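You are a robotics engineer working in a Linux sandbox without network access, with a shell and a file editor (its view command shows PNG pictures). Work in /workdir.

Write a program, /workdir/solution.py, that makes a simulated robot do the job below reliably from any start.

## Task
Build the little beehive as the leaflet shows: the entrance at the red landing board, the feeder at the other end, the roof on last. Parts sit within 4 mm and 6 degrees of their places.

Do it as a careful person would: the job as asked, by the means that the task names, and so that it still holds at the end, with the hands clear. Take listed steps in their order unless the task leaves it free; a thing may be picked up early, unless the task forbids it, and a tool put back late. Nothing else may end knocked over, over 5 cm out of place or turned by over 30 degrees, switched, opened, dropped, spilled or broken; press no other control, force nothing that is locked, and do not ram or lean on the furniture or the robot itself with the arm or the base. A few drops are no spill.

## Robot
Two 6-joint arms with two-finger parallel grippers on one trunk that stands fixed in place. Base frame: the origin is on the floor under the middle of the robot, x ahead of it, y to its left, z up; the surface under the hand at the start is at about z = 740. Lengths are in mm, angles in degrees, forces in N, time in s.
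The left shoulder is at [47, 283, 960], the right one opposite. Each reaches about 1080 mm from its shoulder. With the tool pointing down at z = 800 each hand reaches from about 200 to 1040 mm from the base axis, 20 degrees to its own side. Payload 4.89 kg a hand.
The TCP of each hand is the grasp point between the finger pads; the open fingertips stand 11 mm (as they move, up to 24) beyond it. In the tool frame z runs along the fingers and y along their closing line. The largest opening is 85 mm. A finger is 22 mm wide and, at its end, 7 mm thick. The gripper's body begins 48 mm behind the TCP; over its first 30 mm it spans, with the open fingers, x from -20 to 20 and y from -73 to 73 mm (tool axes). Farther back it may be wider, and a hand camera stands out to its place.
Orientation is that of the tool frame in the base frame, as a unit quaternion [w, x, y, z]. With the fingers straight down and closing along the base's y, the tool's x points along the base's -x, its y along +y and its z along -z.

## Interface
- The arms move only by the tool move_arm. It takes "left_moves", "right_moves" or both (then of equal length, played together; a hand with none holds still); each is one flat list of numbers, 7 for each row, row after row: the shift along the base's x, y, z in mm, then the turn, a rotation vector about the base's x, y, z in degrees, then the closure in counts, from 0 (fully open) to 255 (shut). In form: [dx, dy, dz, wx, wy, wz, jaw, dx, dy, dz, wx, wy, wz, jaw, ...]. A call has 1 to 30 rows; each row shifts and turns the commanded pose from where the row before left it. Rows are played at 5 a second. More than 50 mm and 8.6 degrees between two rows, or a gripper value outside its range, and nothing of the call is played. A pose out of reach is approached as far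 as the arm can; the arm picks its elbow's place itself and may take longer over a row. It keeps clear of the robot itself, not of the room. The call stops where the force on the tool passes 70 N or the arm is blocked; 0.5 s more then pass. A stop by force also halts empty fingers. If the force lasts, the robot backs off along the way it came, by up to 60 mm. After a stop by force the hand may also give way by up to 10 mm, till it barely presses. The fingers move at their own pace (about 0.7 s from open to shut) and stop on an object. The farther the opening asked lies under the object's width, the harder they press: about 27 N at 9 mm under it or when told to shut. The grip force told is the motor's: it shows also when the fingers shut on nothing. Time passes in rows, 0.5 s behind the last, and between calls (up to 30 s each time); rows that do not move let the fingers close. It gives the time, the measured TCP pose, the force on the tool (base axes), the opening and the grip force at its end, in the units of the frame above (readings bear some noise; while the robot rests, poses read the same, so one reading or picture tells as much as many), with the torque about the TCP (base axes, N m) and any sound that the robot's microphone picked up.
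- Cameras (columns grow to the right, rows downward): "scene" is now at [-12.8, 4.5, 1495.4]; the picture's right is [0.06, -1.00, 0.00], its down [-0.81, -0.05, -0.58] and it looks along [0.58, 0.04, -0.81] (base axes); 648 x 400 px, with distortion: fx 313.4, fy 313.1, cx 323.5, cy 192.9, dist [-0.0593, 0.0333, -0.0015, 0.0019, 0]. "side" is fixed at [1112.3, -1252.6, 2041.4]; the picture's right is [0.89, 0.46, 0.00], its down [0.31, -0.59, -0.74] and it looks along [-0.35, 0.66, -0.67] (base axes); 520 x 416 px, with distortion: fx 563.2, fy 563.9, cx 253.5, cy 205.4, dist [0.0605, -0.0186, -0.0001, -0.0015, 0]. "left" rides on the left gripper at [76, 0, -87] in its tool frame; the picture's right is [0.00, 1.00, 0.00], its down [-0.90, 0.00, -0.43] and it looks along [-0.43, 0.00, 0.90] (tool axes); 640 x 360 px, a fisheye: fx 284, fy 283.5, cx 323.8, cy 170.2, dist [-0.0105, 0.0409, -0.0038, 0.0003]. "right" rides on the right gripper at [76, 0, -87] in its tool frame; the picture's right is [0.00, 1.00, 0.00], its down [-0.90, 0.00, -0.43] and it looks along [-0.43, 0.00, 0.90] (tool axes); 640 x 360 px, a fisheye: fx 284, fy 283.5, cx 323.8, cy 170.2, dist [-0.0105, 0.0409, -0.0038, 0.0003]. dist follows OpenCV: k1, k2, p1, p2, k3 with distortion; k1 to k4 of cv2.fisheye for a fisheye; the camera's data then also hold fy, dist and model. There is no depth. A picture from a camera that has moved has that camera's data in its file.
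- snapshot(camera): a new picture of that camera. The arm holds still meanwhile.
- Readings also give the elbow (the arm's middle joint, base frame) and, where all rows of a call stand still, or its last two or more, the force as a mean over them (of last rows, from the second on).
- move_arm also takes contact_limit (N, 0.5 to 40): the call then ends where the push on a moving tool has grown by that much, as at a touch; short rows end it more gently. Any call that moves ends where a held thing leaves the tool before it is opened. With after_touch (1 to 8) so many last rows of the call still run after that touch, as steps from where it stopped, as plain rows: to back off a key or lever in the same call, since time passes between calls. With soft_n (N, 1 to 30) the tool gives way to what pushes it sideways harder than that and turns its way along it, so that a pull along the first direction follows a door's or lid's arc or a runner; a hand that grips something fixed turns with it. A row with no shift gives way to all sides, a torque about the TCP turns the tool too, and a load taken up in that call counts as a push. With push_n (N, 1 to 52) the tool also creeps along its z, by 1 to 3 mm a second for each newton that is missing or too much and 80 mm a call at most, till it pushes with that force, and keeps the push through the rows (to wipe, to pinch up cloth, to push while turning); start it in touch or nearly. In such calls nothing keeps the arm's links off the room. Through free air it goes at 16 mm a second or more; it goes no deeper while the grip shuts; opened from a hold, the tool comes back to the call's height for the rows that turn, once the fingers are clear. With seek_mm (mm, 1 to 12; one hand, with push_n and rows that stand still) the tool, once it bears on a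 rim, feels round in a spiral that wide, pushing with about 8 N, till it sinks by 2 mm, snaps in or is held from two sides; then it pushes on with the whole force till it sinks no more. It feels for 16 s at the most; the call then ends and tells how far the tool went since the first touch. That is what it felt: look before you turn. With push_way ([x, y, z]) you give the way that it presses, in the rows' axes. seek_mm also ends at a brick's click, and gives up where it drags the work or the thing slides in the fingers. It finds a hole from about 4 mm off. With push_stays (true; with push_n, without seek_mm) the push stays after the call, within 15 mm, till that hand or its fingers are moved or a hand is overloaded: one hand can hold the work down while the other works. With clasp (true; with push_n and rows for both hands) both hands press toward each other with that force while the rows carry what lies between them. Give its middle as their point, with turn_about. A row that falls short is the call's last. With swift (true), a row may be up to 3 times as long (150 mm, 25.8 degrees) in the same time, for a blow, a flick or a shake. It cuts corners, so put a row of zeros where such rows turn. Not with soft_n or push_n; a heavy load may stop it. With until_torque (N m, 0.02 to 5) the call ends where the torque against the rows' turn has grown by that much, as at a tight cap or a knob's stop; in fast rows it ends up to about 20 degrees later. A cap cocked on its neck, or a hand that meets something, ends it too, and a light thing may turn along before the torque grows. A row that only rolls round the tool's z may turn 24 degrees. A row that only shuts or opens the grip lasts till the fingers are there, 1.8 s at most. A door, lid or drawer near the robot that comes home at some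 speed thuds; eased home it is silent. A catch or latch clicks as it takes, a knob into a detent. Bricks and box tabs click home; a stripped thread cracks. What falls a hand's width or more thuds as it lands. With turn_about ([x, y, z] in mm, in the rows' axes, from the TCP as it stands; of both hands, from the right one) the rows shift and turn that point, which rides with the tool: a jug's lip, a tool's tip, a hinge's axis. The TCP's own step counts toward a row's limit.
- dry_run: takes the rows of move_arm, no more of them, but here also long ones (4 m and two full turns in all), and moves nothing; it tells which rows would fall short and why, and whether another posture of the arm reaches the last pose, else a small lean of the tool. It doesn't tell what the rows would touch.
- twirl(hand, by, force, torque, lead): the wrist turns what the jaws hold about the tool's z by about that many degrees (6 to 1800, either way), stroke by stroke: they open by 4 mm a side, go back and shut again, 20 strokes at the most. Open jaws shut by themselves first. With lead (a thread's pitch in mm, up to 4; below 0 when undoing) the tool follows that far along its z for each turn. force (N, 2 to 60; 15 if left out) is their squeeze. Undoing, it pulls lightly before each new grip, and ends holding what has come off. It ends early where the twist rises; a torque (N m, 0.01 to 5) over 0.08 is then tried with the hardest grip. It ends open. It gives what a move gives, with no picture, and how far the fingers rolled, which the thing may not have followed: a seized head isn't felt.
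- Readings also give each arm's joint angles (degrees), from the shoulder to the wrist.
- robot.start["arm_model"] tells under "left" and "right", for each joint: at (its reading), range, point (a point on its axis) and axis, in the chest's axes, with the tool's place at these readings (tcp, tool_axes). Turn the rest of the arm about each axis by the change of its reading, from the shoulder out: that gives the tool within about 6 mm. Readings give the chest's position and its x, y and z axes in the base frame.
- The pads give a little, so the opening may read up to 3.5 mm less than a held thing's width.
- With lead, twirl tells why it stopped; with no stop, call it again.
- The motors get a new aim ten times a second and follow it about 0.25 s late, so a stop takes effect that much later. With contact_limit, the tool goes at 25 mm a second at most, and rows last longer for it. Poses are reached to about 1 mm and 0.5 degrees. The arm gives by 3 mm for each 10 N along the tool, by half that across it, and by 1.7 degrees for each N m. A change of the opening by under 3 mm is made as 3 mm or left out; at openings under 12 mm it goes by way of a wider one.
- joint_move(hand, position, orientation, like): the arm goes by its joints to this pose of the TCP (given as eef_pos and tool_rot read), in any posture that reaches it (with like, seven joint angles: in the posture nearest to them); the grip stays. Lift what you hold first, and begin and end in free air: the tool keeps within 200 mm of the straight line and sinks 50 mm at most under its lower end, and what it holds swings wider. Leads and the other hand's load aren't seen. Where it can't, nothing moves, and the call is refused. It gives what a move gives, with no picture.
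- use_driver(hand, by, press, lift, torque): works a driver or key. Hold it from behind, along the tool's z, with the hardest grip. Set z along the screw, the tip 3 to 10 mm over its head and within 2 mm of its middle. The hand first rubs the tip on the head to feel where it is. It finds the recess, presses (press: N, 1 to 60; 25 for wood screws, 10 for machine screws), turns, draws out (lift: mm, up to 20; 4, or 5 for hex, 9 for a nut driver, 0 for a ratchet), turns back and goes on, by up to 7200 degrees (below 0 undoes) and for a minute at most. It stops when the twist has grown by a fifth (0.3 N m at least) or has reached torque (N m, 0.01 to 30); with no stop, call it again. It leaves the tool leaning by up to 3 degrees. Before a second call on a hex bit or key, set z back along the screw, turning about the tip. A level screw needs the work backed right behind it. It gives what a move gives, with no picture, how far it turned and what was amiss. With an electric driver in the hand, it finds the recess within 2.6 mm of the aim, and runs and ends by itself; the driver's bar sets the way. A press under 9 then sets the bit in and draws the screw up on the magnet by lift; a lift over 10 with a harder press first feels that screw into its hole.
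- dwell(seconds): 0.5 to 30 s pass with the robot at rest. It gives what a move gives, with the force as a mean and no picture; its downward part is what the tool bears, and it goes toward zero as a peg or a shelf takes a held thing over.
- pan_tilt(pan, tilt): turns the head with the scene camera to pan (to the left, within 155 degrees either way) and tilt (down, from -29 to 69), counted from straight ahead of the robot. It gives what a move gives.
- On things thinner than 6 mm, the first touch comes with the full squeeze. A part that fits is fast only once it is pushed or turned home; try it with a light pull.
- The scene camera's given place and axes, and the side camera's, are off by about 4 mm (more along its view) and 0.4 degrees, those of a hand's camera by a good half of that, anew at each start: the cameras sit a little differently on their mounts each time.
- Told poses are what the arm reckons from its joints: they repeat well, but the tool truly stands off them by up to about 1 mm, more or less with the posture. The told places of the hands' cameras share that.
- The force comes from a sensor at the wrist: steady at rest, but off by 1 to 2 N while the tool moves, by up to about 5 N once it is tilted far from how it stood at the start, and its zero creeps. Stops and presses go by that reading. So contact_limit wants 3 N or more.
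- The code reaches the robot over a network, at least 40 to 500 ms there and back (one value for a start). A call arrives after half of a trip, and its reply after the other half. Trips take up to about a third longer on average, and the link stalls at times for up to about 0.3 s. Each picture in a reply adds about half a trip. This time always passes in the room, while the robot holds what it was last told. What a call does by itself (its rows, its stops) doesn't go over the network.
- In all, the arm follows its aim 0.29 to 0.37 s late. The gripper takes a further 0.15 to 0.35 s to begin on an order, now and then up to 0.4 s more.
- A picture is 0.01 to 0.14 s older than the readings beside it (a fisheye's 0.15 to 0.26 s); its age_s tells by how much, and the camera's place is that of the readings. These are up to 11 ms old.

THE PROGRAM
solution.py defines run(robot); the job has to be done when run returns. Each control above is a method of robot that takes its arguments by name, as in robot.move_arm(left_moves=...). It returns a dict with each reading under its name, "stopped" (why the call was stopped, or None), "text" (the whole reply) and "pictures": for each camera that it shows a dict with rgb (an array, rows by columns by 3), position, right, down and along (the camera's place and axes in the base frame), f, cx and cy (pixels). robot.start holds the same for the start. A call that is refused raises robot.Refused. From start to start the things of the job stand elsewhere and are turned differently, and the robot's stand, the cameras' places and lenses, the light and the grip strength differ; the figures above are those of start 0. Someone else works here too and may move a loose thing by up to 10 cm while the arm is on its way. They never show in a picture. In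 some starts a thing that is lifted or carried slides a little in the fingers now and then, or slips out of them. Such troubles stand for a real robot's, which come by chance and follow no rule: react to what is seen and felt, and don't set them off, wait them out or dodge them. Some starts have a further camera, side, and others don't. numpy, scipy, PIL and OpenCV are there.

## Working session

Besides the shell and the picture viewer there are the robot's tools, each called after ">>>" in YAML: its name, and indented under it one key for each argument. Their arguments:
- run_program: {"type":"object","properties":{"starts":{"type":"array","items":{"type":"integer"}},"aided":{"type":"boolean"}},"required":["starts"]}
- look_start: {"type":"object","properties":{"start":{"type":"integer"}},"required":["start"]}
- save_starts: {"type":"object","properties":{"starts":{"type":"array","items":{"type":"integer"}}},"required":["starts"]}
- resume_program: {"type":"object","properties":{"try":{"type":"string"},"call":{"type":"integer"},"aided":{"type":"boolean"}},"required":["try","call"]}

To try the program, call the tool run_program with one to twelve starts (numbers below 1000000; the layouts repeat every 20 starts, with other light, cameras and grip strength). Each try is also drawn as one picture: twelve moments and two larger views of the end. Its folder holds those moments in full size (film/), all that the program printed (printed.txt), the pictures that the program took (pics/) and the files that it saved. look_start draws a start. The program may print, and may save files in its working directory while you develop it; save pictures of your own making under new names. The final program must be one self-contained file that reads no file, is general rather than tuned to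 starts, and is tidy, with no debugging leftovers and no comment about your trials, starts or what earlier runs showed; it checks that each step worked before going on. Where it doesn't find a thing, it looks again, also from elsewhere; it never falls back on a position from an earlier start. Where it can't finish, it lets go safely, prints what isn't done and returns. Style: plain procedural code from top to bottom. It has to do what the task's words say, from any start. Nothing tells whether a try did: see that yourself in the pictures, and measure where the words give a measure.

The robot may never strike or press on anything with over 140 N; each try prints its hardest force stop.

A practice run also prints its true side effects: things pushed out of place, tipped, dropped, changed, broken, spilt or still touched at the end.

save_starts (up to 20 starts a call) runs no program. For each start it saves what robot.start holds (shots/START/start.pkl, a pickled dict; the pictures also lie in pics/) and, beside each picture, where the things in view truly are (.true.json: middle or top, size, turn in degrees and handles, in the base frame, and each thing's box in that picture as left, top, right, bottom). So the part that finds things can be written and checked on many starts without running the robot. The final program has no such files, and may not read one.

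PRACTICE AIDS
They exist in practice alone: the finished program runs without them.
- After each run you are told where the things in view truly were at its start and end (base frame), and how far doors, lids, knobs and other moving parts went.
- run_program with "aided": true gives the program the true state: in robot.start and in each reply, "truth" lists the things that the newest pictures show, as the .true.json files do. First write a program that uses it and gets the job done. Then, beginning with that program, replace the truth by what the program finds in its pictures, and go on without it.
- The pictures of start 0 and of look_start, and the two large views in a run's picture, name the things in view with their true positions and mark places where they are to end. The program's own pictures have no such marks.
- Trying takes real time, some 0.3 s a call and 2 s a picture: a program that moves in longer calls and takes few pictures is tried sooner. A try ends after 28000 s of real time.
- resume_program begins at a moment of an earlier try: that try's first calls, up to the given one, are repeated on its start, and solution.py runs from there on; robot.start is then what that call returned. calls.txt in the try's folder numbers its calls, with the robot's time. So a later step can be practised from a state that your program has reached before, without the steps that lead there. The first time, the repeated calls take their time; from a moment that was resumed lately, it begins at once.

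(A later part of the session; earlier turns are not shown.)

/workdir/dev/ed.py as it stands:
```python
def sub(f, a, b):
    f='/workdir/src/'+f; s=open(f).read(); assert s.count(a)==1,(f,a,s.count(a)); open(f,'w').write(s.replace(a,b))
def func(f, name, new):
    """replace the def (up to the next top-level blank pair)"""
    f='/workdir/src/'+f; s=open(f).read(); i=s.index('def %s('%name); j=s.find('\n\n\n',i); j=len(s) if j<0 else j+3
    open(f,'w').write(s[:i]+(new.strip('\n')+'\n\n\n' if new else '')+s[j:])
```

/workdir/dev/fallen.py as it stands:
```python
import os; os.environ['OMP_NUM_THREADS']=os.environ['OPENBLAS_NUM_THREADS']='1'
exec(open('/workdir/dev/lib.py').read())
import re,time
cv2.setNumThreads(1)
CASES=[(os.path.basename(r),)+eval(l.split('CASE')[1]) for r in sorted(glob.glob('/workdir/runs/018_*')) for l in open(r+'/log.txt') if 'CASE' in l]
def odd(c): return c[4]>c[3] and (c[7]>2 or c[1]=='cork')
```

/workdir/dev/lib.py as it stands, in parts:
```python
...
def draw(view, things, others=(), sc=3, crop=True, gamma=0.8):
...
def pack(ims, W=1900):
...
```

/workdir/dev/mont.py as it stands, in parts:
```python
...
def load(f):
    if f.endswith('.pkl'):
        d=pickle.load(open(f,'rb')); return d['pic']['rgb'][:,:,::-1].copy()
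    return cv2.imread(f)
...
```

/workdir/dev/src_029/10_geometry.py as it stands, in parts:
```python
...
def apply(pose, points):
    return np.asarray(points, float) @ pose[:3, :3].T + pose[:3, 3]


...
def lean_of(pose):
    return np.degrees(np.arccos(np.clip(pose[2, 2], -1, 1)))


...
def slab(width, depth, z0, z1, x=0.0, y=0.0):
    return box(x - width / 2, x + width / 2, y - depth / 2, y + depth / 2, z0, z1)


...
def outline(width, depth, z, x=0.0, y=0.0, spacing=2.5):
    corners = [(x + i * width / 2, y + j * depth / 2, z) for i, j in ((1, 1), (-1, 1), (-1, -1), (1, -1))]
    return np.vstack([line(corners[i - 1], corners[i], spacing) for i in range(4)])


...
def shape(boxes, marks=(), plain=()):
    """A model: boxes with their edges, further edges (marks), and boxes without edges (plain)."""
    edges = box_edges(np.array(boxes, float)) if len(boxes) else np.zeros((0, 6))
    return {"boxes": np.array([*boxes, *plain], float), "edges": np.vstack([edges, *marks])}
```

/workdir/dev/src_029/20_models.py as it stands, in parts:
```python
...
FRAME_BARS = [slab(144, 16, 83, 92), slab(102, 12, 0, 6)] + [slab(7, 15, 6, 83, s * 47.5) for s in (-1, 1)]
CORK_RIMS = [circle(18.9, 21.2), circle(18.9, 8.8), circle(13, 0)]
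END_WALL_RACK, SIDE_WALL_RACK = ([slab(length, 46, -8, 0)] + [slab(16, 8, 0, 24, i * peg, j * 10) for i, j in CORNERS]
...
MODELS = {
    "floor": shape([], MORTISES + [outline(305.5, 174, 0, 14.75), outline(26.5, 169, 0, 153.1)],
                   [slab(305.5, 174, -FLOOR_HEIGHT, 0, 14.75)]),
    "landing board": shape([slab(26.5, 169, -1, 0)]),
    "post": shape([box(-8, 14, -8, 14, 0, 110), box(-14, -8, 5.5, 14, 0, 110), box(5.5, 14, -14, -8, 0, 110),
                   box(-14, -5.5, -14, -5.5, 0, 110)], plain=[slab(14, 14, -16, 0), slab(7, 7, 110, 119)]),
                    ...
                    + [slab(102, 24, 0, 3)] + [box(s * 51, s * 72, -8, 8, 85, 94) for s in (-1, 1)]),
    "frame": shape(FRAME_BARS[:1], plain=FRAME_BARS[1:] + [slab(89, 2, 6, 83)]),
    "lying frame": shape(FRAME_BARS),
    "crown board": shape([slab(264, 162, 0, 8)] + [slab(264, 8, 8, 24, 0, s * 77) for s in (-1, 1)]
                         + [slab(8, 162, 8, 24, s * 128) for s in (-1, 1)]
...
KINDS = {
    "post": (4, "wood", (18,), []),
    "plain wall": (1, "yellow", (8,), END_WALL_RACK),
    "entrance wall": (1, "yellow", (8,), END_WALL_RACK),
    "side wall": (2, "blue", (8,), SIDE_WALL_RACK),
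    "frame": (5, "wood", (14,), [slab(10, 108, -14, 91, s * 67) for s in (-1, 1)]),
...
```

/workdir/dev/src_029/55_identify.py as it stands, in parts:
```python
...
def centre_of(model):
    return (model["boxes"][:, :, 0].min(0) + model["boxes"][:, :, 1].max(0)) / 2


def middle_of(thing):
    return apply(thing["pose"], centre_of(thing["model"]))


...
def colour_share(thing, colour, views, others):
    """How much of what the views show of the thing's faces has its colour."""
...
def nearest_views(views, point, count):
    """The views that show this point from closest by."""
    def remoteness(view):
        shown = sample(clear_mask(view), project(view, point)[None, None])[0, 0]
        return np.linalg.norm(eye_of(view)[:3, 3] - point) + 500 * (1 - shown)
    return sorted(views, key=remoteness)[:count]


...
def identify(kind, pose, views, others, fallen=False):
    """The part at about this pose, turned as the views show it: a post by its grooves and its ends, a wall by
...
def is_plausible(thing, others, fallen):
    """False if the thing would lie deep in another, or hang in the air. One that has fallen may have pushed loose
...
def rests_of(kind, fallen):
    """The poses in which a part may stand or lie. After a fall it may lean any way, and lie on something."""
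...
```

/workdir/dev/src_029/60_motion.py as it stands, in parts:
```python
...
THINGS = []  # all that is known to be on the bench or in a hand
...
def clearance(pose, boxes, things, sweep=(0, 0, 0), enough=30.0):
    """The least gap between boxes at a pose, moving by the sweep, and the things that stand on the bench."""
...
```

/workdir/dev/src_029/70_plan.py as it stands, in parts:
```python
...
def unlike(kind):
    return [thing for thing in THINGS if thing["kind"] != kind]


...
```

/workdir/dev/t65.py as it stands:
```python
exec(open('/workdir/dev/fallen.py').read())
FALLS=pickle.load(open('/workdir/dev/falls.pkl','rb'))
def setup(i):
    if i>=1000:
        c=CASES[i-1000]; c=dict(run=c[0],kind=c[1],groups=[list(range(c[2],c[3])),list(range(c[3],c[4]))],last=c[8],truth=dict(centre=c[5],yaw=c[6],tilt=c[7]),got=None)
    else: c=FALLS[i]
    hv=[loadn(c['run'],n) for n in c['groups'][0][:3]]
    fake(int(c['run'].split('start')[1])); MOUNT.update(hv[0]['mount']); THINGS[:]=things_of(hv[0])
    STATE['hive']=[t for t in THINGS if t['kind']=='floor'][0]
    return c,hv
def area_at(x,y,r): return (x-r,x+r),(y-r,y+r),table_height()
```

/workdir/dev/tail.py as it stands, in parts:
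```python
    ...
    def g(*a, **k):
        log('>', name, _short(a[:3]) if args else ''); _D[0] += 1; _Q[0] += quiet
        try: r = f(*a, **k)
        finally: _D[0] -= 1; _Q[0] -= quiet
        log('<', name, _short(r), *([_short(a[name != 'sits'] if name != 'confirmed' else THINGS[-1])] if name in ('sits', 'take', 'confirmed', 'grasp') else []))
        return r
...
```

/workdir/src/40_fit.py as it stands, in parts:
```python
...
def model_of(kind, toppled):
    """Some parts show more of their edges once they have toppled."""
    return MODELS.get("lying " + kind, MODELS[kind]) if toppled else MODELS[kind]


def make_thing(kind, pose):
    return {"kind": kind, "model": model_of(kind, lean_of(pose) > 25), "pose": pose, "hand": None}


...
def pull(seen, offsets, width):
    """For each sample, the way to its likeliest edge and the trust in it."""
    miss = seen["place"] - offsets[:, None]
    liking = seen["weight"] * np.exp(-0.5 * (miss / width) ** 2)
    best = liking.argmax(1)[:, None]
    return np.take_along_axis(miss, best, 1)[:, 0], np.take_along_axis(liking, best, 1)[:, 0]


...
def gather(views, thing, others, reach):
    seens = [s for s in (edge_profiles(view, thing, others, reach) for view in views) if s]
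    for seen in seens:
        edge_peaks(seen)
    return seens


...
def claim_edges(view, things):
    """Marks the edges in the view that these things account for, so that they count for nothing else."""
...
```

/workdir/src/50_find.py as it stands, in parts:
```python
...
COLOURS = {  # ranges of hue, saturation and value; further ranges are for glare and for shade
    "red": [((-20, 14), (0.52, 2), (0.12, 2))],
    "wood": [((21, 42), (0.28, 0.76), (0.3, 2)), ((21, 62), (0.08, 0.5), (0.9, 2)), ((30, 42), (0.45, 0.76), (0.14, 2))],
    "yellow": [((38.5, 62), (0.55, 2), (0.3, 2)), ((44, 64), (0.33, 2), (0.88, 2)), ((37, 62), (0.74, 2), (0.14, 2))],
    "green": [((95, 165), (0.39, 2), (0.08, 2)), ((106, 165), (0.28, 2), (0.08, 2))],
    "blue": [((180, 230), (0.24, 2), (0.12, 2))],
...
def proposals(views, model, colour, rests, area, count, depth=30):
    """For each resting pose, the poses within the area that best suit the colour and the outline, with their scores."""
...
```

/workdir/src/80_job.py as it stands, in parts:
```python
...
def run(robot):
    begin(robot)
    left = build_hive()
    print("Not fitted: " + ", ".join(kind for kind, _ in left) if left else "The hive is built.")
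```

View /workdir/v/a.png

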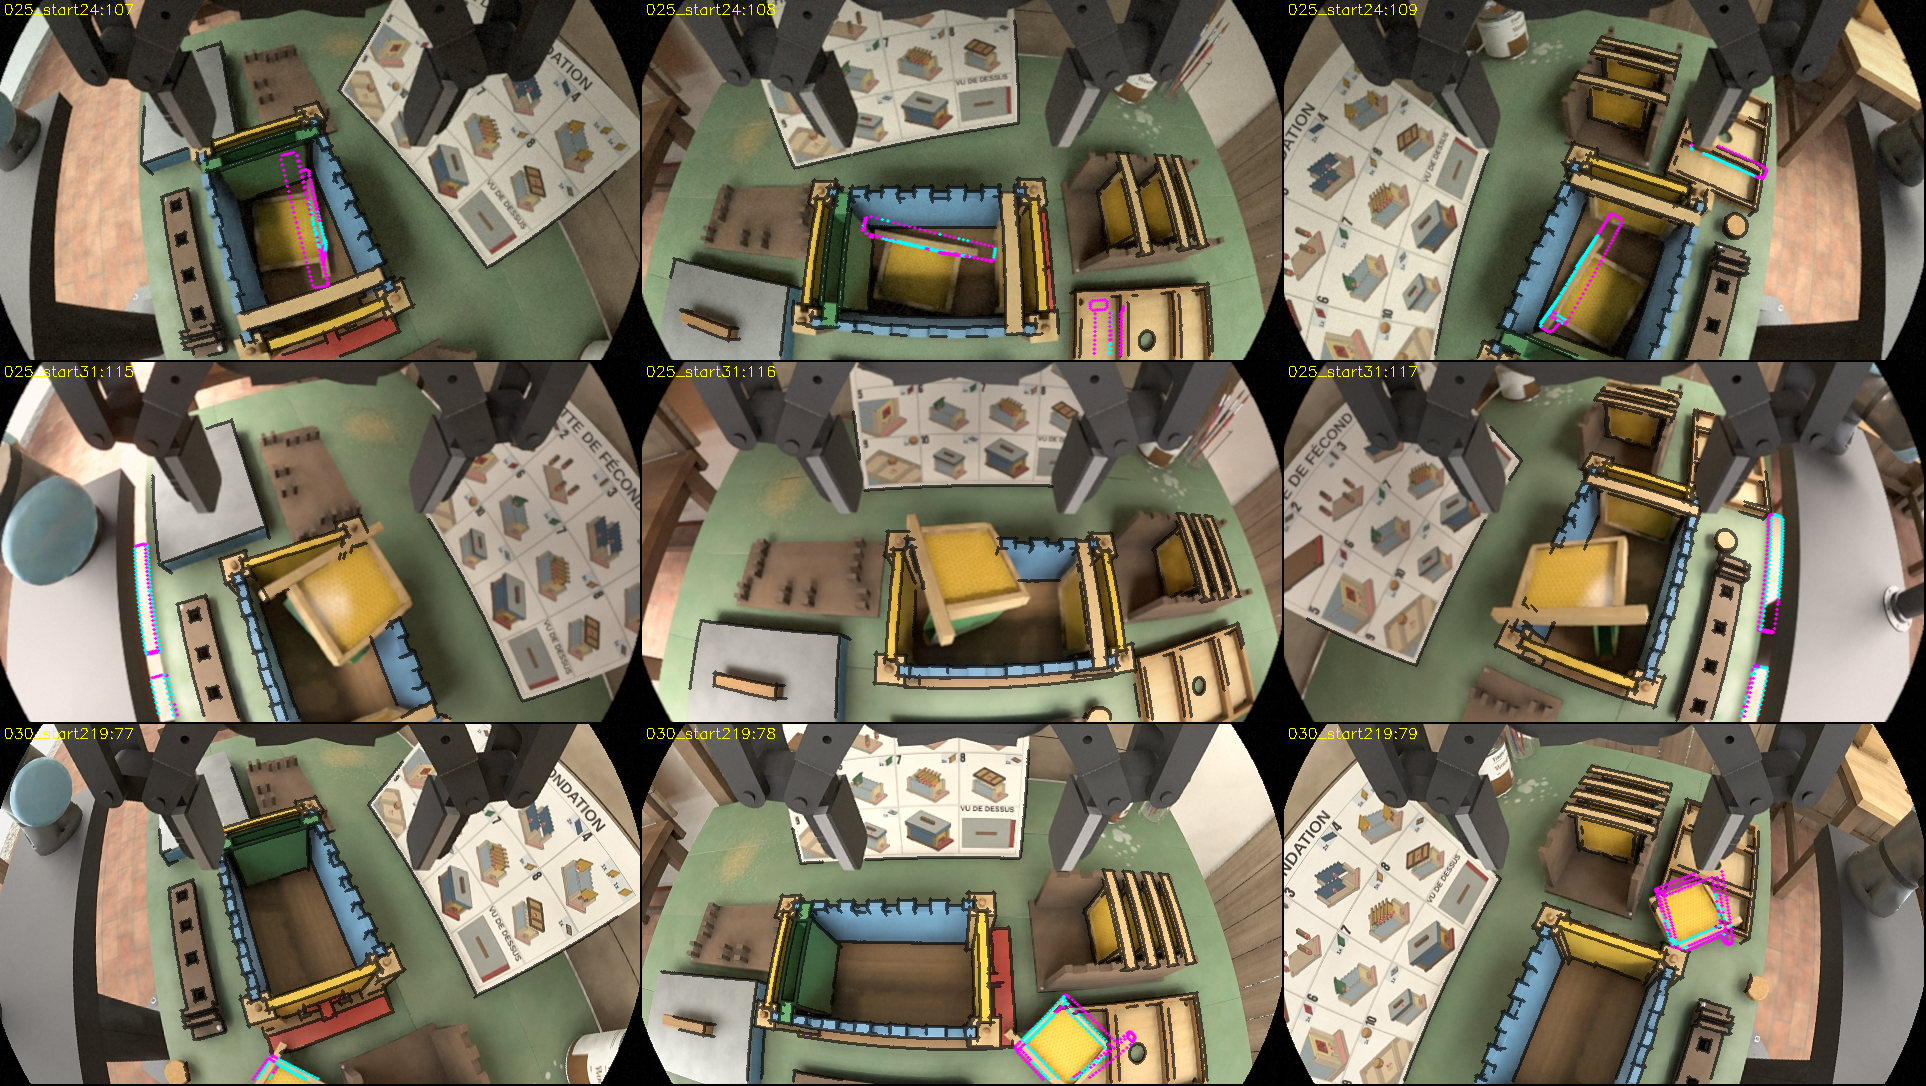

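```bash
cd /workdir && cp -r src dev/src_031a && python - <<'E'
import pickle
F=pickle.load(open('dev/falls.pkl','rb'))
for i,c in enumerate(F):
    if c['kind']=='frame': 
        t=c['truth']; print(i,c['run'],len(c['groups']),t and (t['centre'],t['tilt']))
E
grep -n "frame" dev/fallen.py | cut -c1-200 | head
```

```text
28 020_start0 2 ([603.0, -262.0, 800.0], 0)
29 020_start0 4 ([602.0, -369.0, 800.0], 0)
37 020_start17 4 ([559.0, -505.0, 800.0], 0)
38 020_start17 5 ([553.0, -397.0, 800.0], 0)
44 020_start18 4 ([597.0, -455.0, 800.0], 0)
45 020_start18 4 ([606.0, -347.0, 800.0], 0)
54 020_start3 2 ([502.0, -261.0, 800.0], 0)
55 020_start3 5 ([496.0, -369.0, 800.0], 0)
94 025_start20 2 ([601.0, -262.0, 800.0], 0)
98 025_start23 2 ([494.0, -260.0, 800.0], 0)
103 025_start24 6 ([630.0, 26.0, 772.0], 90)
105 025_start27 2 ([485.0, -179.0, 828.0], 0)
109 025_start31 6 ([468.0, 155.0, 892.0], 75)
111 025_start33 2 ([596.0, 37.0, 748.0], 90)
127 030_start218 6 ([-446.0, -131.0, 8.0], 90)
128 030_start219 2 ([443.0, -224.0, 771.0], 89)
```

```bash
cd /workdir && python - <<'E'
exec(open('dev/ed.py').read())
sub('20_models.py','''CORK_RIMS =''','''COMB = slab(89, 2, 6, 83)
CORK_RIMS =''')
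sub('20_models.py','''    "frame": shape(FRAME_BARS[:1], plain=FRAME_BARS[1:] + [slab(89, 2, 6, 83)]),
    "lying frame": shape(FRAME_BARS),
''','''    "frame": shape(FRAME_BARS[:1], plain=FRAME_BARS[1:] + [COMB]),
    "lying frame": shape(FRAME_BARS, plain=[COMB]),
    "comb": shape([], [shape(FRAME_BARS)["edges"]], [COMB]),
''')
func('55_identify.py','find','''
def guesses_at(kind, views, area, others, count, fallen):
    """The likeliest poses of a part of this kind, by its colour and outline. A frame on its side shows its comb."""
    rests = rests_of(kind, fallen)
    searches = [(model_of(kind, fallen), KINDS[kind][1], rests)]
    if kind == "frame" and fallen:
        searches = [(shape(FRAME_BARS), "wood", [rest for rest in rests if abs(rest[2, 1]) < 0.4]),
                    (MODELS["comb"], "yellow", [rest for rest in rests if abs(rest[2, 1]) >= 0.4])]
    poses = []
    for search in searches:
        guesses = []
        for best in proposals(views, *search, area, count + 6, 300 if fallen else 30):
            guesses += [guess for guess in best if is_plausible(make_thing(kind, guess[1]), others, fallen)][:count + 1]
        poses += [pose for _, pose in sorted(guesses, key=lambda guess: -guess[0])[:60 // len(searches)]]
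    return poses


def find(kind, views, area, others, count=1, fallen=False):
    """Up to so many parts of a kind in the area that are none of the other things."""
    sought, found = "plain wall" if kind == "entrance wall" else kind, []
    candidates = [identify(sought, pose, nearest_views(views, apply(pose, centre_of(MODELS[kind])), 5), others, fallen)
                  for pose in guesses_at(sought, views, area, others, count, fallen)]
    for thing in sorted(candidates, key=lambda thing: -thing["match"]):
        if (thing["kind"] == kind or fallen) and thing["match"] > 0.25 and is_plausible(thing, others + found, fallen):
            found.append(thing)
    return found[:count]
''')
E
time python dev/t70.py 103 109 128 111 105 98
```

```text
103 025_24 frame tilt 90 (52s) [0.36 off 1 L90][0.26 off 94 L100] | [0.18 off 298 L27]>[0.08 off 298 L30] | [0.18 off 267 L88]>[0.09 off 265 L86] | [0.10 off 161 L31]>[0.03 off 162 L30] | [0.26 off 261 L11]>[0.08 off 267 L10]
109 025_31 frame tilt 75 (46s) [0.41 off 269 L9][0.40 off 1 L74] | [0.15 off 217 L27]>[0.06 off 218 L13] | [0.20 off 207 L23]>[0.08 off 197 L7] | [0.08 off 245 L4]>[0.08 off 243 L6] | [0.14 off 266 L19]>[0.16 off 270 L15]
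128 030_219 frame tilt 89 (50s) [0.52 off 1 L86][0.32 off 23 L89] | [0.21 off 166 L3]>[0.10 off 167 L10]
111 025_33 frame tilt 90 (50s) [0.40 off 384 L5][0.32 off 264 L178][0.31 off 353 L3] | [0.43 off 1 L90]>[0.42 off 1 L90]
105 025_27 frame tilt 0 (46s) [0.58 off 71 L2] | [0.54 off 230 L0]>[0.05 off 230 L8]
98 025_23 frame tilt 0 (44s) [0.62 off 2 L3] | [0.65 off 73 L0]>[0.05 off 75 L10]
real	2m38.615s
user	5m7.252s
sys	0m1.770s
```

```bash
cd /workdir && cat > dev/t75.py <<'E'
exec(open('/workdir/dev/t65.py').read())
def comb(p,views):
    bars=dict(p,model=shape([],plain=FRAME_BARS))
    return colour_share(make_thing('comb',p['pose']),'yellow',views,THINGS+[bars])
def one(i):
    c,hv=setup(i); t=time.time(); kind=c['kind']; tr=c['truth']
    hv=[claim_edges(v,THINGS) for v in hv]
    F=find(kind,hv,area_at(*c['last'][:2],200),THINGS,5,True)
    return '%d %s (%.0fs) '%(i,c['run'],time.time()-t)+''.join('[%.2f off %.0f L%.0f comb %.2f]'%(p['match'],np.linalg.norm(middle_of(p)-tr['centre']),lean_of(p['pose']),comb(p,hv)) for p in F)
if __name__=='__main__':
    from multiprocessing import Pool
    with Pool(2) as P:
        for s in P.imap(one,[int(a) for a in sys.argv[1:]],1): print(s,flush=True)
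E
time python dev/t75.py 103 109 128 111 105 98 94 28 37 44 54 127
```

```text
103 025_start24 (59s) [0.36 off 1 L90 comb 0.86][0.26 off 94 L100 comb 0.08]
109 025_start31 (53s) [0.41 off 269 L9 comb 0.00][0.40 off 1 L74 comb 0.69]
128 030_start219 (64s) [0.52 off 1 L86 comb 0.90][0.32 off 23 L89 comb 0.74]
111 025_start33 (62s) [0.40 off 384 L5 comb 0.00][0.32 off 264 L178 comb 0.00][0.31 off 353 L3 comb 0.00]
105 025_start27 (62s) [0.58 off 71 L2 comb 0.16]
98 025_start23 (62s) [0.62 off 2 L3 comb 0.02]
94 025_start20 (61s) [0.56 off 3 L4 comb 0.04]
28 020_start0 (56s) [0.51 off 2 L3 comb 0.64]
37 020_start17 (48s) 
44 020_start18 (51s) 
54 020_start3 (55s) [0.56 off 2 L3 comb 0.55][0.38 off 446 L4 comb 0.00]
127 030_start218 (65s) 
real	6m1.767s
user	11m37.864s
sys	0m2.222s
```

```bash
cd /workdir && python - <<'E'
exec(open('/workdir/dev/t65.py').read())
ims=[]
for i in (111,37,44):
    c,hv=setup(i); print(c['last'],c['truth']['centre'],c['groups'])
    ims+=[draw(v,[],THINGS,sc=1,crop=False) for v in hv]
cv2.imwrite('/workdir/v/a.png',pack(ims,1930))
E
```

```text
[452.9, 29.3, 912.3, -0.0, -0.1, -179.8] [596.0, 37.0, 748.0] [[102, 103, 104], [105, 106, 107, 108]]
[484.6, -180.7, 913.3, -0.1, -0.0, -0.3] [559.0, -505.0, 800.0] [[134, 135, 136], [137, 138, 139, 140], [141, 142, 143, 144, 145, 146, 147, 148], [149, 150, 151, 152]]
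[532.2, -127.1, 911.9, 0.1, -0.0, -178.3] [597.0, -455.0, 800.0] [[134, 135, 136], [137, 138, 139, 140], [141, 142, 143, 144, 145, 146, 147, 148], [149, 150, 151, 152]]
```

View /workdir/v/a.png

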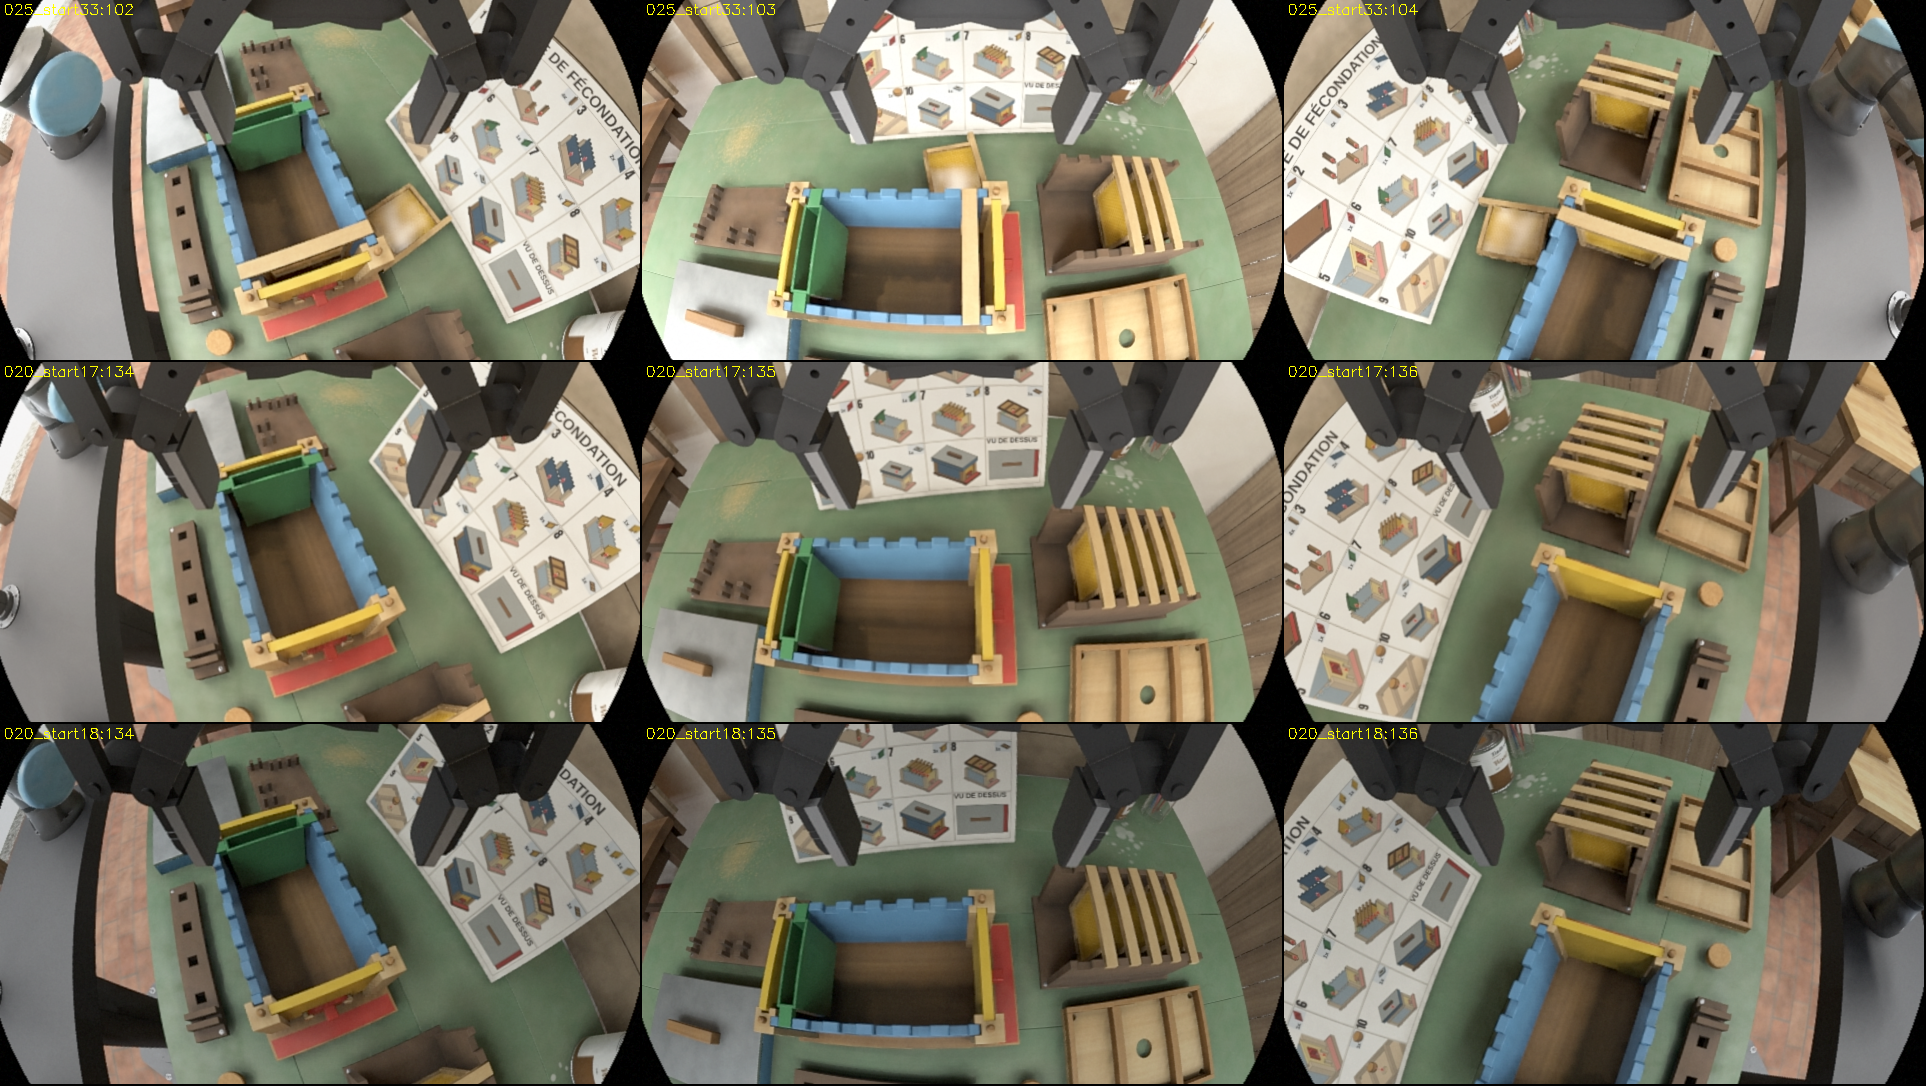

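```bash
cd /workdir && cat > dev/t76.py <<'E'
exec(open('/workdir/dev/t65.py').read())
COLOURS['both']=COLOURS['wood']+COLOURS['yellow']+[((21,62),(0.08,0.8),(0.7,2))]
COLOURS['comb']=COLOURS['yellow']+[((30,62),(0.45,2),(0.6,2))]
def one(a):
    i,var=a
    c,hv=setup(i); kind=c['kind']; tr=c['truth']
    hv=[claim_edges(v,THINGS) for v in hv]; rests=rests_of('frame',True); t=time.time()
    flat=[r for r in rests if abs(r[2,1])>=.4]
    s={'bars':(shape(FRAME_BARS),'wood',rests),'both':(MODELS['lying frame'],'both',rests),'comb':(MODELS['comb'],'comb',flat),'combboth':(MODELS['comb'],'both',flat)}[var]
    G=[]
    P=proposals(hv,*s,area_at(*c['last'][:2],200),9,300); t1=time.time()-t
    for best in P: G+=[g for g in best if is_plausible(make_thing('frame',g[1]),THINGS,True)][:4]
    G.sort(key=lambda g:-g[0])
    d=[np.linalg.norm(apply(g[1],(0,0,46))-tr['centre']) for g in G]
    return '%d %s (%.0fs %.0fs, %d rests) top %.2f '%(i,var,t1,time.time()-t,len(s[2]),G[0][0])+' '.join('#%d:%.2f/%.0f/L%.0f'%(k,G[k][0],d[k],lean_of(G[k][1])) for k in [k for k in range(len(G)) if d[k]<16][:4])
if __name__=='__main__':
    from multiprocessing import Pool
    with Pool(2) as P:
        for s in P.imap(one,[(int(a),v) for a in sys.argv[2:] for v in sys.argv[1].split(',')],1): print(s,flush=True)
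E
time python dev/t76.py bars,both,comb,combboth 103 109 128 111
```

```text
103 bars (62s 68s, 558 rests) top 0.23 
103 both (93s 100s, 558 rests) top 0.29 #1:0.27/8/L90
103 comb (15s 16s, 243 rests) top 0.33 #0:0.33/7/L90
103 combboth (48s 51s, 243 rests) top 0.36 #0:0.36/7/L90
109 bars (64s 69s, 558 rests) top 0.30 #4:0.29/5/L76 #15:0.25/9/L75 #19:0.24/3/L90 #24:0.23/15/L90
109 both (84s 90s, 558 rests) top 0.35 #0:0.35/5/L76 #6:0.29/5/L104 #8:0.28/9/L75 #9:0.27/2/L90
109 comb (17s 18s, 243 rests) top 0.29 #0:0.29/5/L76 #1:0.24/5/L104 #2:0.24/3/L90 #3:0.24/8/L75
109 combboth (45s 47s, 243 rests) top 0.31 #0:0.31/5/L76 #1:0.27/3/L90 #2:0.27/5/L104 #3:0.27/13/L104
128 bars (75s 84s, 558 rests) top 0.22 #27:0.17/15/L74 #71:0.15/13/L61 #92:0.14/16/L104
128 both (93s 103s, 558 rests) top 0.30 #0:0.30/15/L90 #1:0.28/11/L90
128 comb (14s 15s, 243 rests) top 0.28 #0:0.28/10/L90 #3:0.25/15/L90 #4:0.24/13/L90
128 combboth (38s 42s, 243 rests) top 0.28 #0:0.28/10/L90 #2:0.26/15/L90 #5:0.25/14/L90
111 bars (96s 104s, 558 rests) top 0.27 #0:0.27/1/L90 #15:0.21/11/L75 #40:0.18/12/L105
111 both (96s 104s, 558 rests) top 0.29 #1:0.28/1/L90 #5:0.27/11/L75 #8:0.25/12/L105
111 comb (13s 14s, 243 rests) top 0.17 #1:0.15/15/L90 #5:0.15/10/L75
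111 combboth (49s 53s, 243 rests) top 0.28 #1:0.28/3/L90 #2:0.27/15/L90 #4:0.26/10/L75 #10:0.23/13/L105
real	8m35.207s
user	16m18.443s
sys	0m1.475s
```

```bash
cd /workdir && grep -il -E "timeout|timed out|too long|no call|processor" runs/*/*.txt | head; grep -h -i -E "timeout|timed out|too long|no call|processor" runs/*/*.txt | cut -c1-300 | head -5; for r in runs/030_start21[89] runs/025_start24 runs/025_start31; do tail -1 $r/log.txt; done; for r in runs/0*; do [ -f $r/log.txt ] && ! tail -1 $r/log.txt | grep -q END && echo "$r: $(tail -1 $r/log.txt | cut -c1-100)"; done | tail; uptime
```

```text
3840.6  END real 5154 cpu 2559
2369.0  END real 2908 cpu 976
1286.5       > park (left)
1215.6       > park (left)
runs/008_start0: right None [-0.8  0.3  0.5 -0.2  0.3  0.1] [-0.1 -0.2  0.   0.3  0.3 -0.2 -0.2]
runs/008_start11: right None [-0.8 -0.1  0.2  0.1 -0.2  0.2] [-0.  -0.   0.  -0.2 -0.4  0.  -0.2]
runs/008_start12: right None [-0.5  1.1 -0.  -0.  -0.2 -0. ] [-0.   0.1  0.  -0.1 -0.1  0.1 -0. ]
runs/008_start19: right None [-1.3  0.1  0.5  0.1  0.1  0.1] [-0.2 -0.2  0.   0.2 -0.  -0.2 -0.3]
runs/008_start7: right None [-1.2  0.3  0.2  0.1 -0.2  0.1] [-0.1  0.   0.  -0.  -0.2  0.1 -0.2]
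runs/008_start8: right None [-0.9  0.1  0.4  0.  -0.2  0.2] [-0.1 -0.1  0.   0.  -0.1  0.1 -0.3]
runs/008_start9: right None [-0.9  0.6  0.5 -0.2  0.2 -0. ] [-0.1 -0.1  0.   0.2  0.3 -0.1 -0.1]
runs/025_start24: 1286.5       > park (left)
runs/025_start31: 1215.6       > park (left)
runs/025_start33: 1743.1      > park (right)
 20:54:37 up  3:26,  0 users,  load average: 0.56, 1.50, 1.49
```

```bash
cd /workdir && cat > dev/t77.py <<'E'
exec(open('/workdir/dev/t65.py').read())
COLOURS['both']=COLOURS['wood']+COLOURS['yellow']+[((21,62),(0.08,0.8),(0.7,2))]
c,hv=setup(128); hv=[claim_edges(v,THINGS) for v in hv]; rests=rests_of('frame',True)[::5]
import cProfile,pstats
cProfile.run("P=proposals(hv,MODELS['lying frame'],'both',rests,area_at(*c['last'][:2],200),9,300)",'/tmp/p')
pstats.Stats('/tmp/p').sort_stats('tottime').print_stats(10)
E
python dev/t77.py | tail -18 | cut -c1-150
```

```text
         1198365 function calls (1198363 primitive calls) in 19.570 seconds

   Ordered by: internal time
   List reduced from 179 to 10 due to restriction <10>

   ncalls  tottime  percall  cumtime  percall filename:lineno(function)
    83976    6.511    0.000    6.511    0.000 {method 'take' of 'numpy.ndarray' objects}
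      112    5.425    0.048   16.603    0.148 /workdir/src/50_find.py:82(best_places)
    41988    2.562    0.000    2.562    0.000 {method 'argsort' of 'numpy.ndarray' objects}
    52981    1.037    0.000    1.037    0.000 {method 'reduce' of 'numpy.ufunc' objects}
     1212    0.845    0.001    0.845    0.001 {remap}
      348    0.602    0.002    0.602    0.002 /workdir/src/30_camera.py:30(to_pixels)
     1699    0.364    0.000    0.365    0.000 /workdir/src/10_geometry.py:28(apply)
      909    0.305    0.000    0.305    0.000 {built-in method numpy._core._multiarray_umath.c_einsum}
        1    0.202    0.202    2.843    2.843 /workdir/src/50_find.py:50(level_maps)
```

```bash
cd /workdir && python - <<'E'
exec(open('dev/ed.py').read())
sub('50_find.py','''    "green":''','''    "comb": [((37, 64), (0.55, 2), (0.2, 2)), ((30, 64), (0.5, 2), (0.6, 2)), ((42, 64), (0.25, 2), (0.88, 2))],
    "green":''')
func('55_identify.py','guesses_at','''
def guesses_at(kind, views, area, others, count, fallen):
    """The likeliest poses of a part of this kind, by colour and outline. A frame on its side also shows its comb."""
    rests, poses = rests_of(kind, fallen), []
    searches = [(model_of(kind, fallen), KINDS[kind][1], rests, 60)]
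    if kind == "frame" and fallen:
        searches.append((MODELS["comb"], "comb", [rest for rest in rests if abs(rest[2, 1]) > 0.4], 20))
    for model, colour, rests, most in searches:
        guesses = []
        for best in proposals(views, model, colour, rests, area, count + 6, 300 if fallen else 30):
            guesses += [guess for guess in best if is_plausible(make_thing(kind, guess[1]), others, fallen)][:count + 1]
        poses += [pose for _, pose in sorted(guesses, key=lambda guess: -guess[0])[:most]]
    return poses
''')
sub('20_models.py','''    "lying frame": shape(FRAME_BARS, plain=[COMB]),
''','''    "lying frame": shape(FRAME_BARS),
''')
E
cat > dev/t75.py <<'E'
exec(open('/workdir/dev/t65.py').read())
def axes(thing,views):
    totals, counts = np.zeros(3), np.full(3, 3.0)
    for seen in gather(views, thing, THINGS, 4):
        totals += np.bincount(seen["axis"], pull(seen, np.zeros(len(seen["axis"])), 0.8)[1], 3)
        counts += np.bincount(seen["axis"], minlength=3)
    return np.round(totals/counts,2)
def one(i):
    c,hv=setup(i); t=time.time(); kind=c['kind']; tr=c['truth']
    hv=[claim_edges(v,THINGS) for v in hv]
    F=find(kind,hv,area_at(*c['last'][:2],200),THINGS,5,True)
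    return '%d %s (%.0fs) '%(i,c['run'],time.time()-t)+''.join('[%.2f off %.0f L%.0f ax %s gap %.0f]'%(p['match'],np.linalg.norm(middle_of(p)-tr['centre']),lean_of(p['pose']),axes(p,hv),clearance(p['pose'],p['model']['boxes'],unlike('table'))) for p in F)
if __name__=='__main__':
    from multiprocessing import Pool
    with Pool(2) as P:
        for s in P.imap(one,[int(a) for a in sys.argv[1:]],1): print(s,flush=True)
E
time python dev/t75.py 103 109 128 111 105 98 94 54
```

```text
103 025_start24 (90s) [0.35 off 0 L88 ax [0.33 0.2  0.39] gap -2][0.29 off 252 L90 ax [0.02 0.03 0.33] gap 16][0.27 off 69 L166 ax [0.3  0.23 0.17] gap 5]
109 025_start31 (92s) [0.42 off 285 L4 ax [0.43 0.32 0.25] gap 2][0.41 off 269 L9 ax [0.46 0.1  0.25] gap 14][0.39 off 237 L5 ax [0.46 0.15 0.1 ] gap 14][0.36 off 1 L74 ax [0.31 0.38 0.41] gap -0]
128 030_start219 (102s) [0.46 off 1 L86 ax [0.37 0.41 0.54] gap -2][0.33 off 26 L86 ax [0.29 0.05 0.37] gap 13]
111 025_start33 (123s) [0.46 off 3 L90 ax [0.46 0.27 0.48] gap 1][0.40 off 384 L5 ax [0.47 0.06 0.24] gap 13][0.32 off 367 L4 ax [0.38 0.15 0.17] gap 9][0.32 off 264 L178 ax [0.33 0.47 0.26] gap -12]
105 025_start27 (113s) [0.58 off 71 L2 ax [0.56 0.64 0.33] gap 1]
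98 025_start23 (109s) [0.62 off 2 L3 ax [0.58 0.75 0.32] gap -7]
94 025_start20 (107s) [0.56 off 3 L4 ax [0.52 0.71 0.17] gap -8]
54 020_start3 (98s) [0.56 off 2 L3 ax [0.56 0.54 0.35] gap -7][0.55 off 285 L90 ax [0.64 0.14 0.66] gap 18][0.38 off 446 L4 ax [0.43 0.06 0.3 ] gap 4]
real	7m6.966s
user	13m50.430s
sys	0m1.833s
```

```bash
cd /workdir && for r in 025_start24 025_start31 025_start33; do ls runs/$r | grep -v view | tr '\n' ' '; tail -3 runs/$r/printed.txt | cut -c1-200; tail -5 runs/$r/log.txt | cut -c1-160; tail -2 runs/$r/calls.txt | cut -c1-200; done; ls -la --time-style=full-iso runs/025_start24 | tail -8
```

```text
log.txt printed.txt solution.py   if isinstance(x, (list, tuple)): return '(' + ', '.join(_short(i) for i in x[:6]) + ')'
solution.py:1796: UserWarning: Gimbal lock detected. Setting third angle to zero since it is not possible to uniquely determine all angles.
  log('<', name, _short(r), *([_short(a[name != 'sits'] if name != 'confirmed' else THINGS[-1])] if name in ('sits', 'take', 'confirmed', 'grasp') else []))
1286.5      LOOK 133 left 
1286.5      > find 
1286.5      < find (frame[701.7, -333.1, 753.2, -0.4, 0.0, -0.1]m0.59, frame[700.9, -262.5, 753.0, -1.0, 0.2, 0.5]m0.36, frame[694.4, -233.6, 769.0, -9.0, -1.2,
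1286.5      > confirmed (frame, frame[701.7, -333.1, 753.2, -0.4, 0.0, -0.1]m0.59, (view, view, view, view, view, view))
1286.5       > park (left)
log.txt printed.txt solution.py FAILED feeder
1215.6      LOOK 139 left 
1215.6      > find 
1215.6      < find (frame[501.9, -236.7, 753.0, -1.9, -0.3, 0.0]m0.55, frame[501.5, -191.8, 752.6, 3.7, -0.2, -0.0]m0.52, frame[490.7, -247.9, 775.0, 0.8, -0.3,
1215.6      > confirmed (frame, frame[501.9, -236.7, 753.0, -1.9, -0.3, 0.0]m0.55, (view, view, view, view, view, view))
1215.6       > park (left)
log.txt printed.txt solution.py   log('<', name, _short(r), *([_short(a[name != 'sits'] if name != 'confirmed' else THINGS[-1])] if name in ('sits', 'take', 'confirmed', 'grasp') else []))
solution.py:1786: UserWarning: Gimbal lock detected. Setting third angle to zero since it is not possible to uniquely determine all angles.
  if isinstance(x, (list, tuple)): return '(' + ', '.join(_short(i) for i in x[:6]) + ')'
1743.1      . 614 r 10  [323.6, 10.6, 1073.3] err [-0.1, 0.5, -0.1] [0.1, 0.0, -0.2] F [0.7, 0.1, -0.2] [-0.01, 0.09, 0.02] w 84.8 0.0 
1743.1      LOOK 176 right 
1743.1      > find 
1743.1      < find ()
1743.1      > park (right)
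-rw-r--r--   1 agent agent 580127 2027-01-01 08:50:44.688476249 +0000 view126.pkl
-rw-r--r--   1 agent agent 586316 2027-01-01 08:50:48.412565877 +0000 view127.pkl
-rw-r--r--   1 agent agent 599373 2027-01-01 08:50:52.851069872 +0000 view128.pkl
-rw-r--r--   1 agent agent 581504 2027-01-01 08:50:56.587705665 +0000 view129.pkl
-rw-r--r--   1 agent agent 556968 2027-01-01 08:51:04.827129198 +0000 view130.pkl
-rw-r--r--   1 agent agent 559641 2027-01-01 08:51:08.583874535 +0000 view131.pkl
-rw-r--r--   1 agent agent 576680 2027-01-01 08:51:13.057682475 +0000 view132.pkl
-rw-r--r--   1 agent agent 564607 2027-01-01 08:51:17.040957674 +0000 view133.pkltail: cannot open 'runs/025_start24/calls.txt' for reading: No such file or directory
tail: cannot open 'runs/025_start31/calls.txt' for reading: No such file or directory
tail: cannot open 'runs/025_start33/calls.txt' for reading: No such file or directory
```

```bash
cd /workdir && for r in 025_start24 025_start31 025_start33; do ls -l --time-style=full-iso runs/$r/log.txt $(ls runs/$r/view*.pkl | tail -1) | awk '{print $7,$9}'; done; python - <<'E'
import glob,os
for r in sorted(glob.glob('/workdir/runs/0[23]*')):
    t=[os.path.getmtime(f) for f in sorted(glob.glob(r+'/view*.pkl'))]
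    g=sorted([round(b-a) for a,b in zip(t,t[1:])])[::-1][:4]
    if g and g[0]>110: print(r.split('/')[-1],g)
E
```

```text
09:49:24.188624695 runs/025_start24/log.txt
08:51:17.040957674 runs/025_start24/view133.pkl
09:54:33.232637730 runs/025_start31/log.txt
08:58:38.888400888 runs/025_start31/view139.pkl
10:18:08.332697417 runs/025_start33/log.txt
09:46:48.708618138 runs/025_start33/view176.pkl
020_start0 [160, 60, 56, 26]
020_start11 [142, 51, 44, 28]
020_start17 [143, 59, 57, 23]
020_start18 [156, 74, 63, 29]
020_start19 [149, 68, 68, 21]
020_start3 [155, 63, 44, 22]
020_start4 [139, 45, 30, 28]
020_start6 [156, 76, 75, 34]
020_start7 [156, 71, 63, 22]
020_start9 [145, 61, 58, 54]
021_start62 [129, 25, 25, 22]
021_start64 [151, 45, 40, 38]
021_start66 [154, 22, 21, 21]
021_start67 [133, 23, 22, 22]
021_start69 [127, 26, 25, 23]
021_start71 [129, 33, 27, 26]
021_start73 [126, 27, 25, 23]
021_start78 [128, 25, 24, 23]
021_start79 [122, 75, 62, 51]
022_start100 [121, 31, 25, 24]
022_start101 [136, 38, 36, 24]
022_start102 [135, 35, 25, 25]
022_start105 [145, 24, 24, 21]
022_start108 [158, 26, 24, 23]
022_start112 [137, 34, 26, 26]
022_start114 [144, 24, 24, 22]
022_start117 [145, 25, 22, 21]
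022_start63 [149, 51, 40, 33]
022_start64 [160, 24, 23, 23]
022_start71 [148, 25, 25, 24]
022_start79 [152, 25, 25, 24]
024_start23 [250, 104, 97, 83]
024_start24 [246, 80, 78, 72]
024_start25 [239, 86, 85, 77]
024_start26 [195, 103, 91, 90]
024_start27 [199, 119, 84, 84]
024_start28 [113, 103, 98, 88]
024_start30 [196, 105, 81, 80]
024_start33 [255, 89, 79, 78]
025_start20 [1045, 880, 852, 344]
025_start23 [1228, 1003, 795, 593]
025_start24 [720, 146, 106, 77]
025_start27 [1654, 1037, 1024, 894]
025_start31 [812, 236, 172, 135]
025_start33 [1257, 1061, 1021, 142]
026_start27 [160, 159, 146, 145]
028_start120 [113, 112, 85, 83]
028_start124 [121, 102, 95, 83]
028_start131 [150, 113, 103, 96]
030_start205 [119, 30, 27, 25]
030_start212 [117, 27, 27, 26]
030_start213 [117, 28, 24, 23]
030_start214 [114, 31, 28, 27]
030_start215 [126, 31, 26, 23]
030_start216 [125, 29, 26, 22]
030_start217 [126, 29, 23, 23]
030_start218 [122, 121, 119, 113]
030_start219 [112, 106, 106, 105]
```

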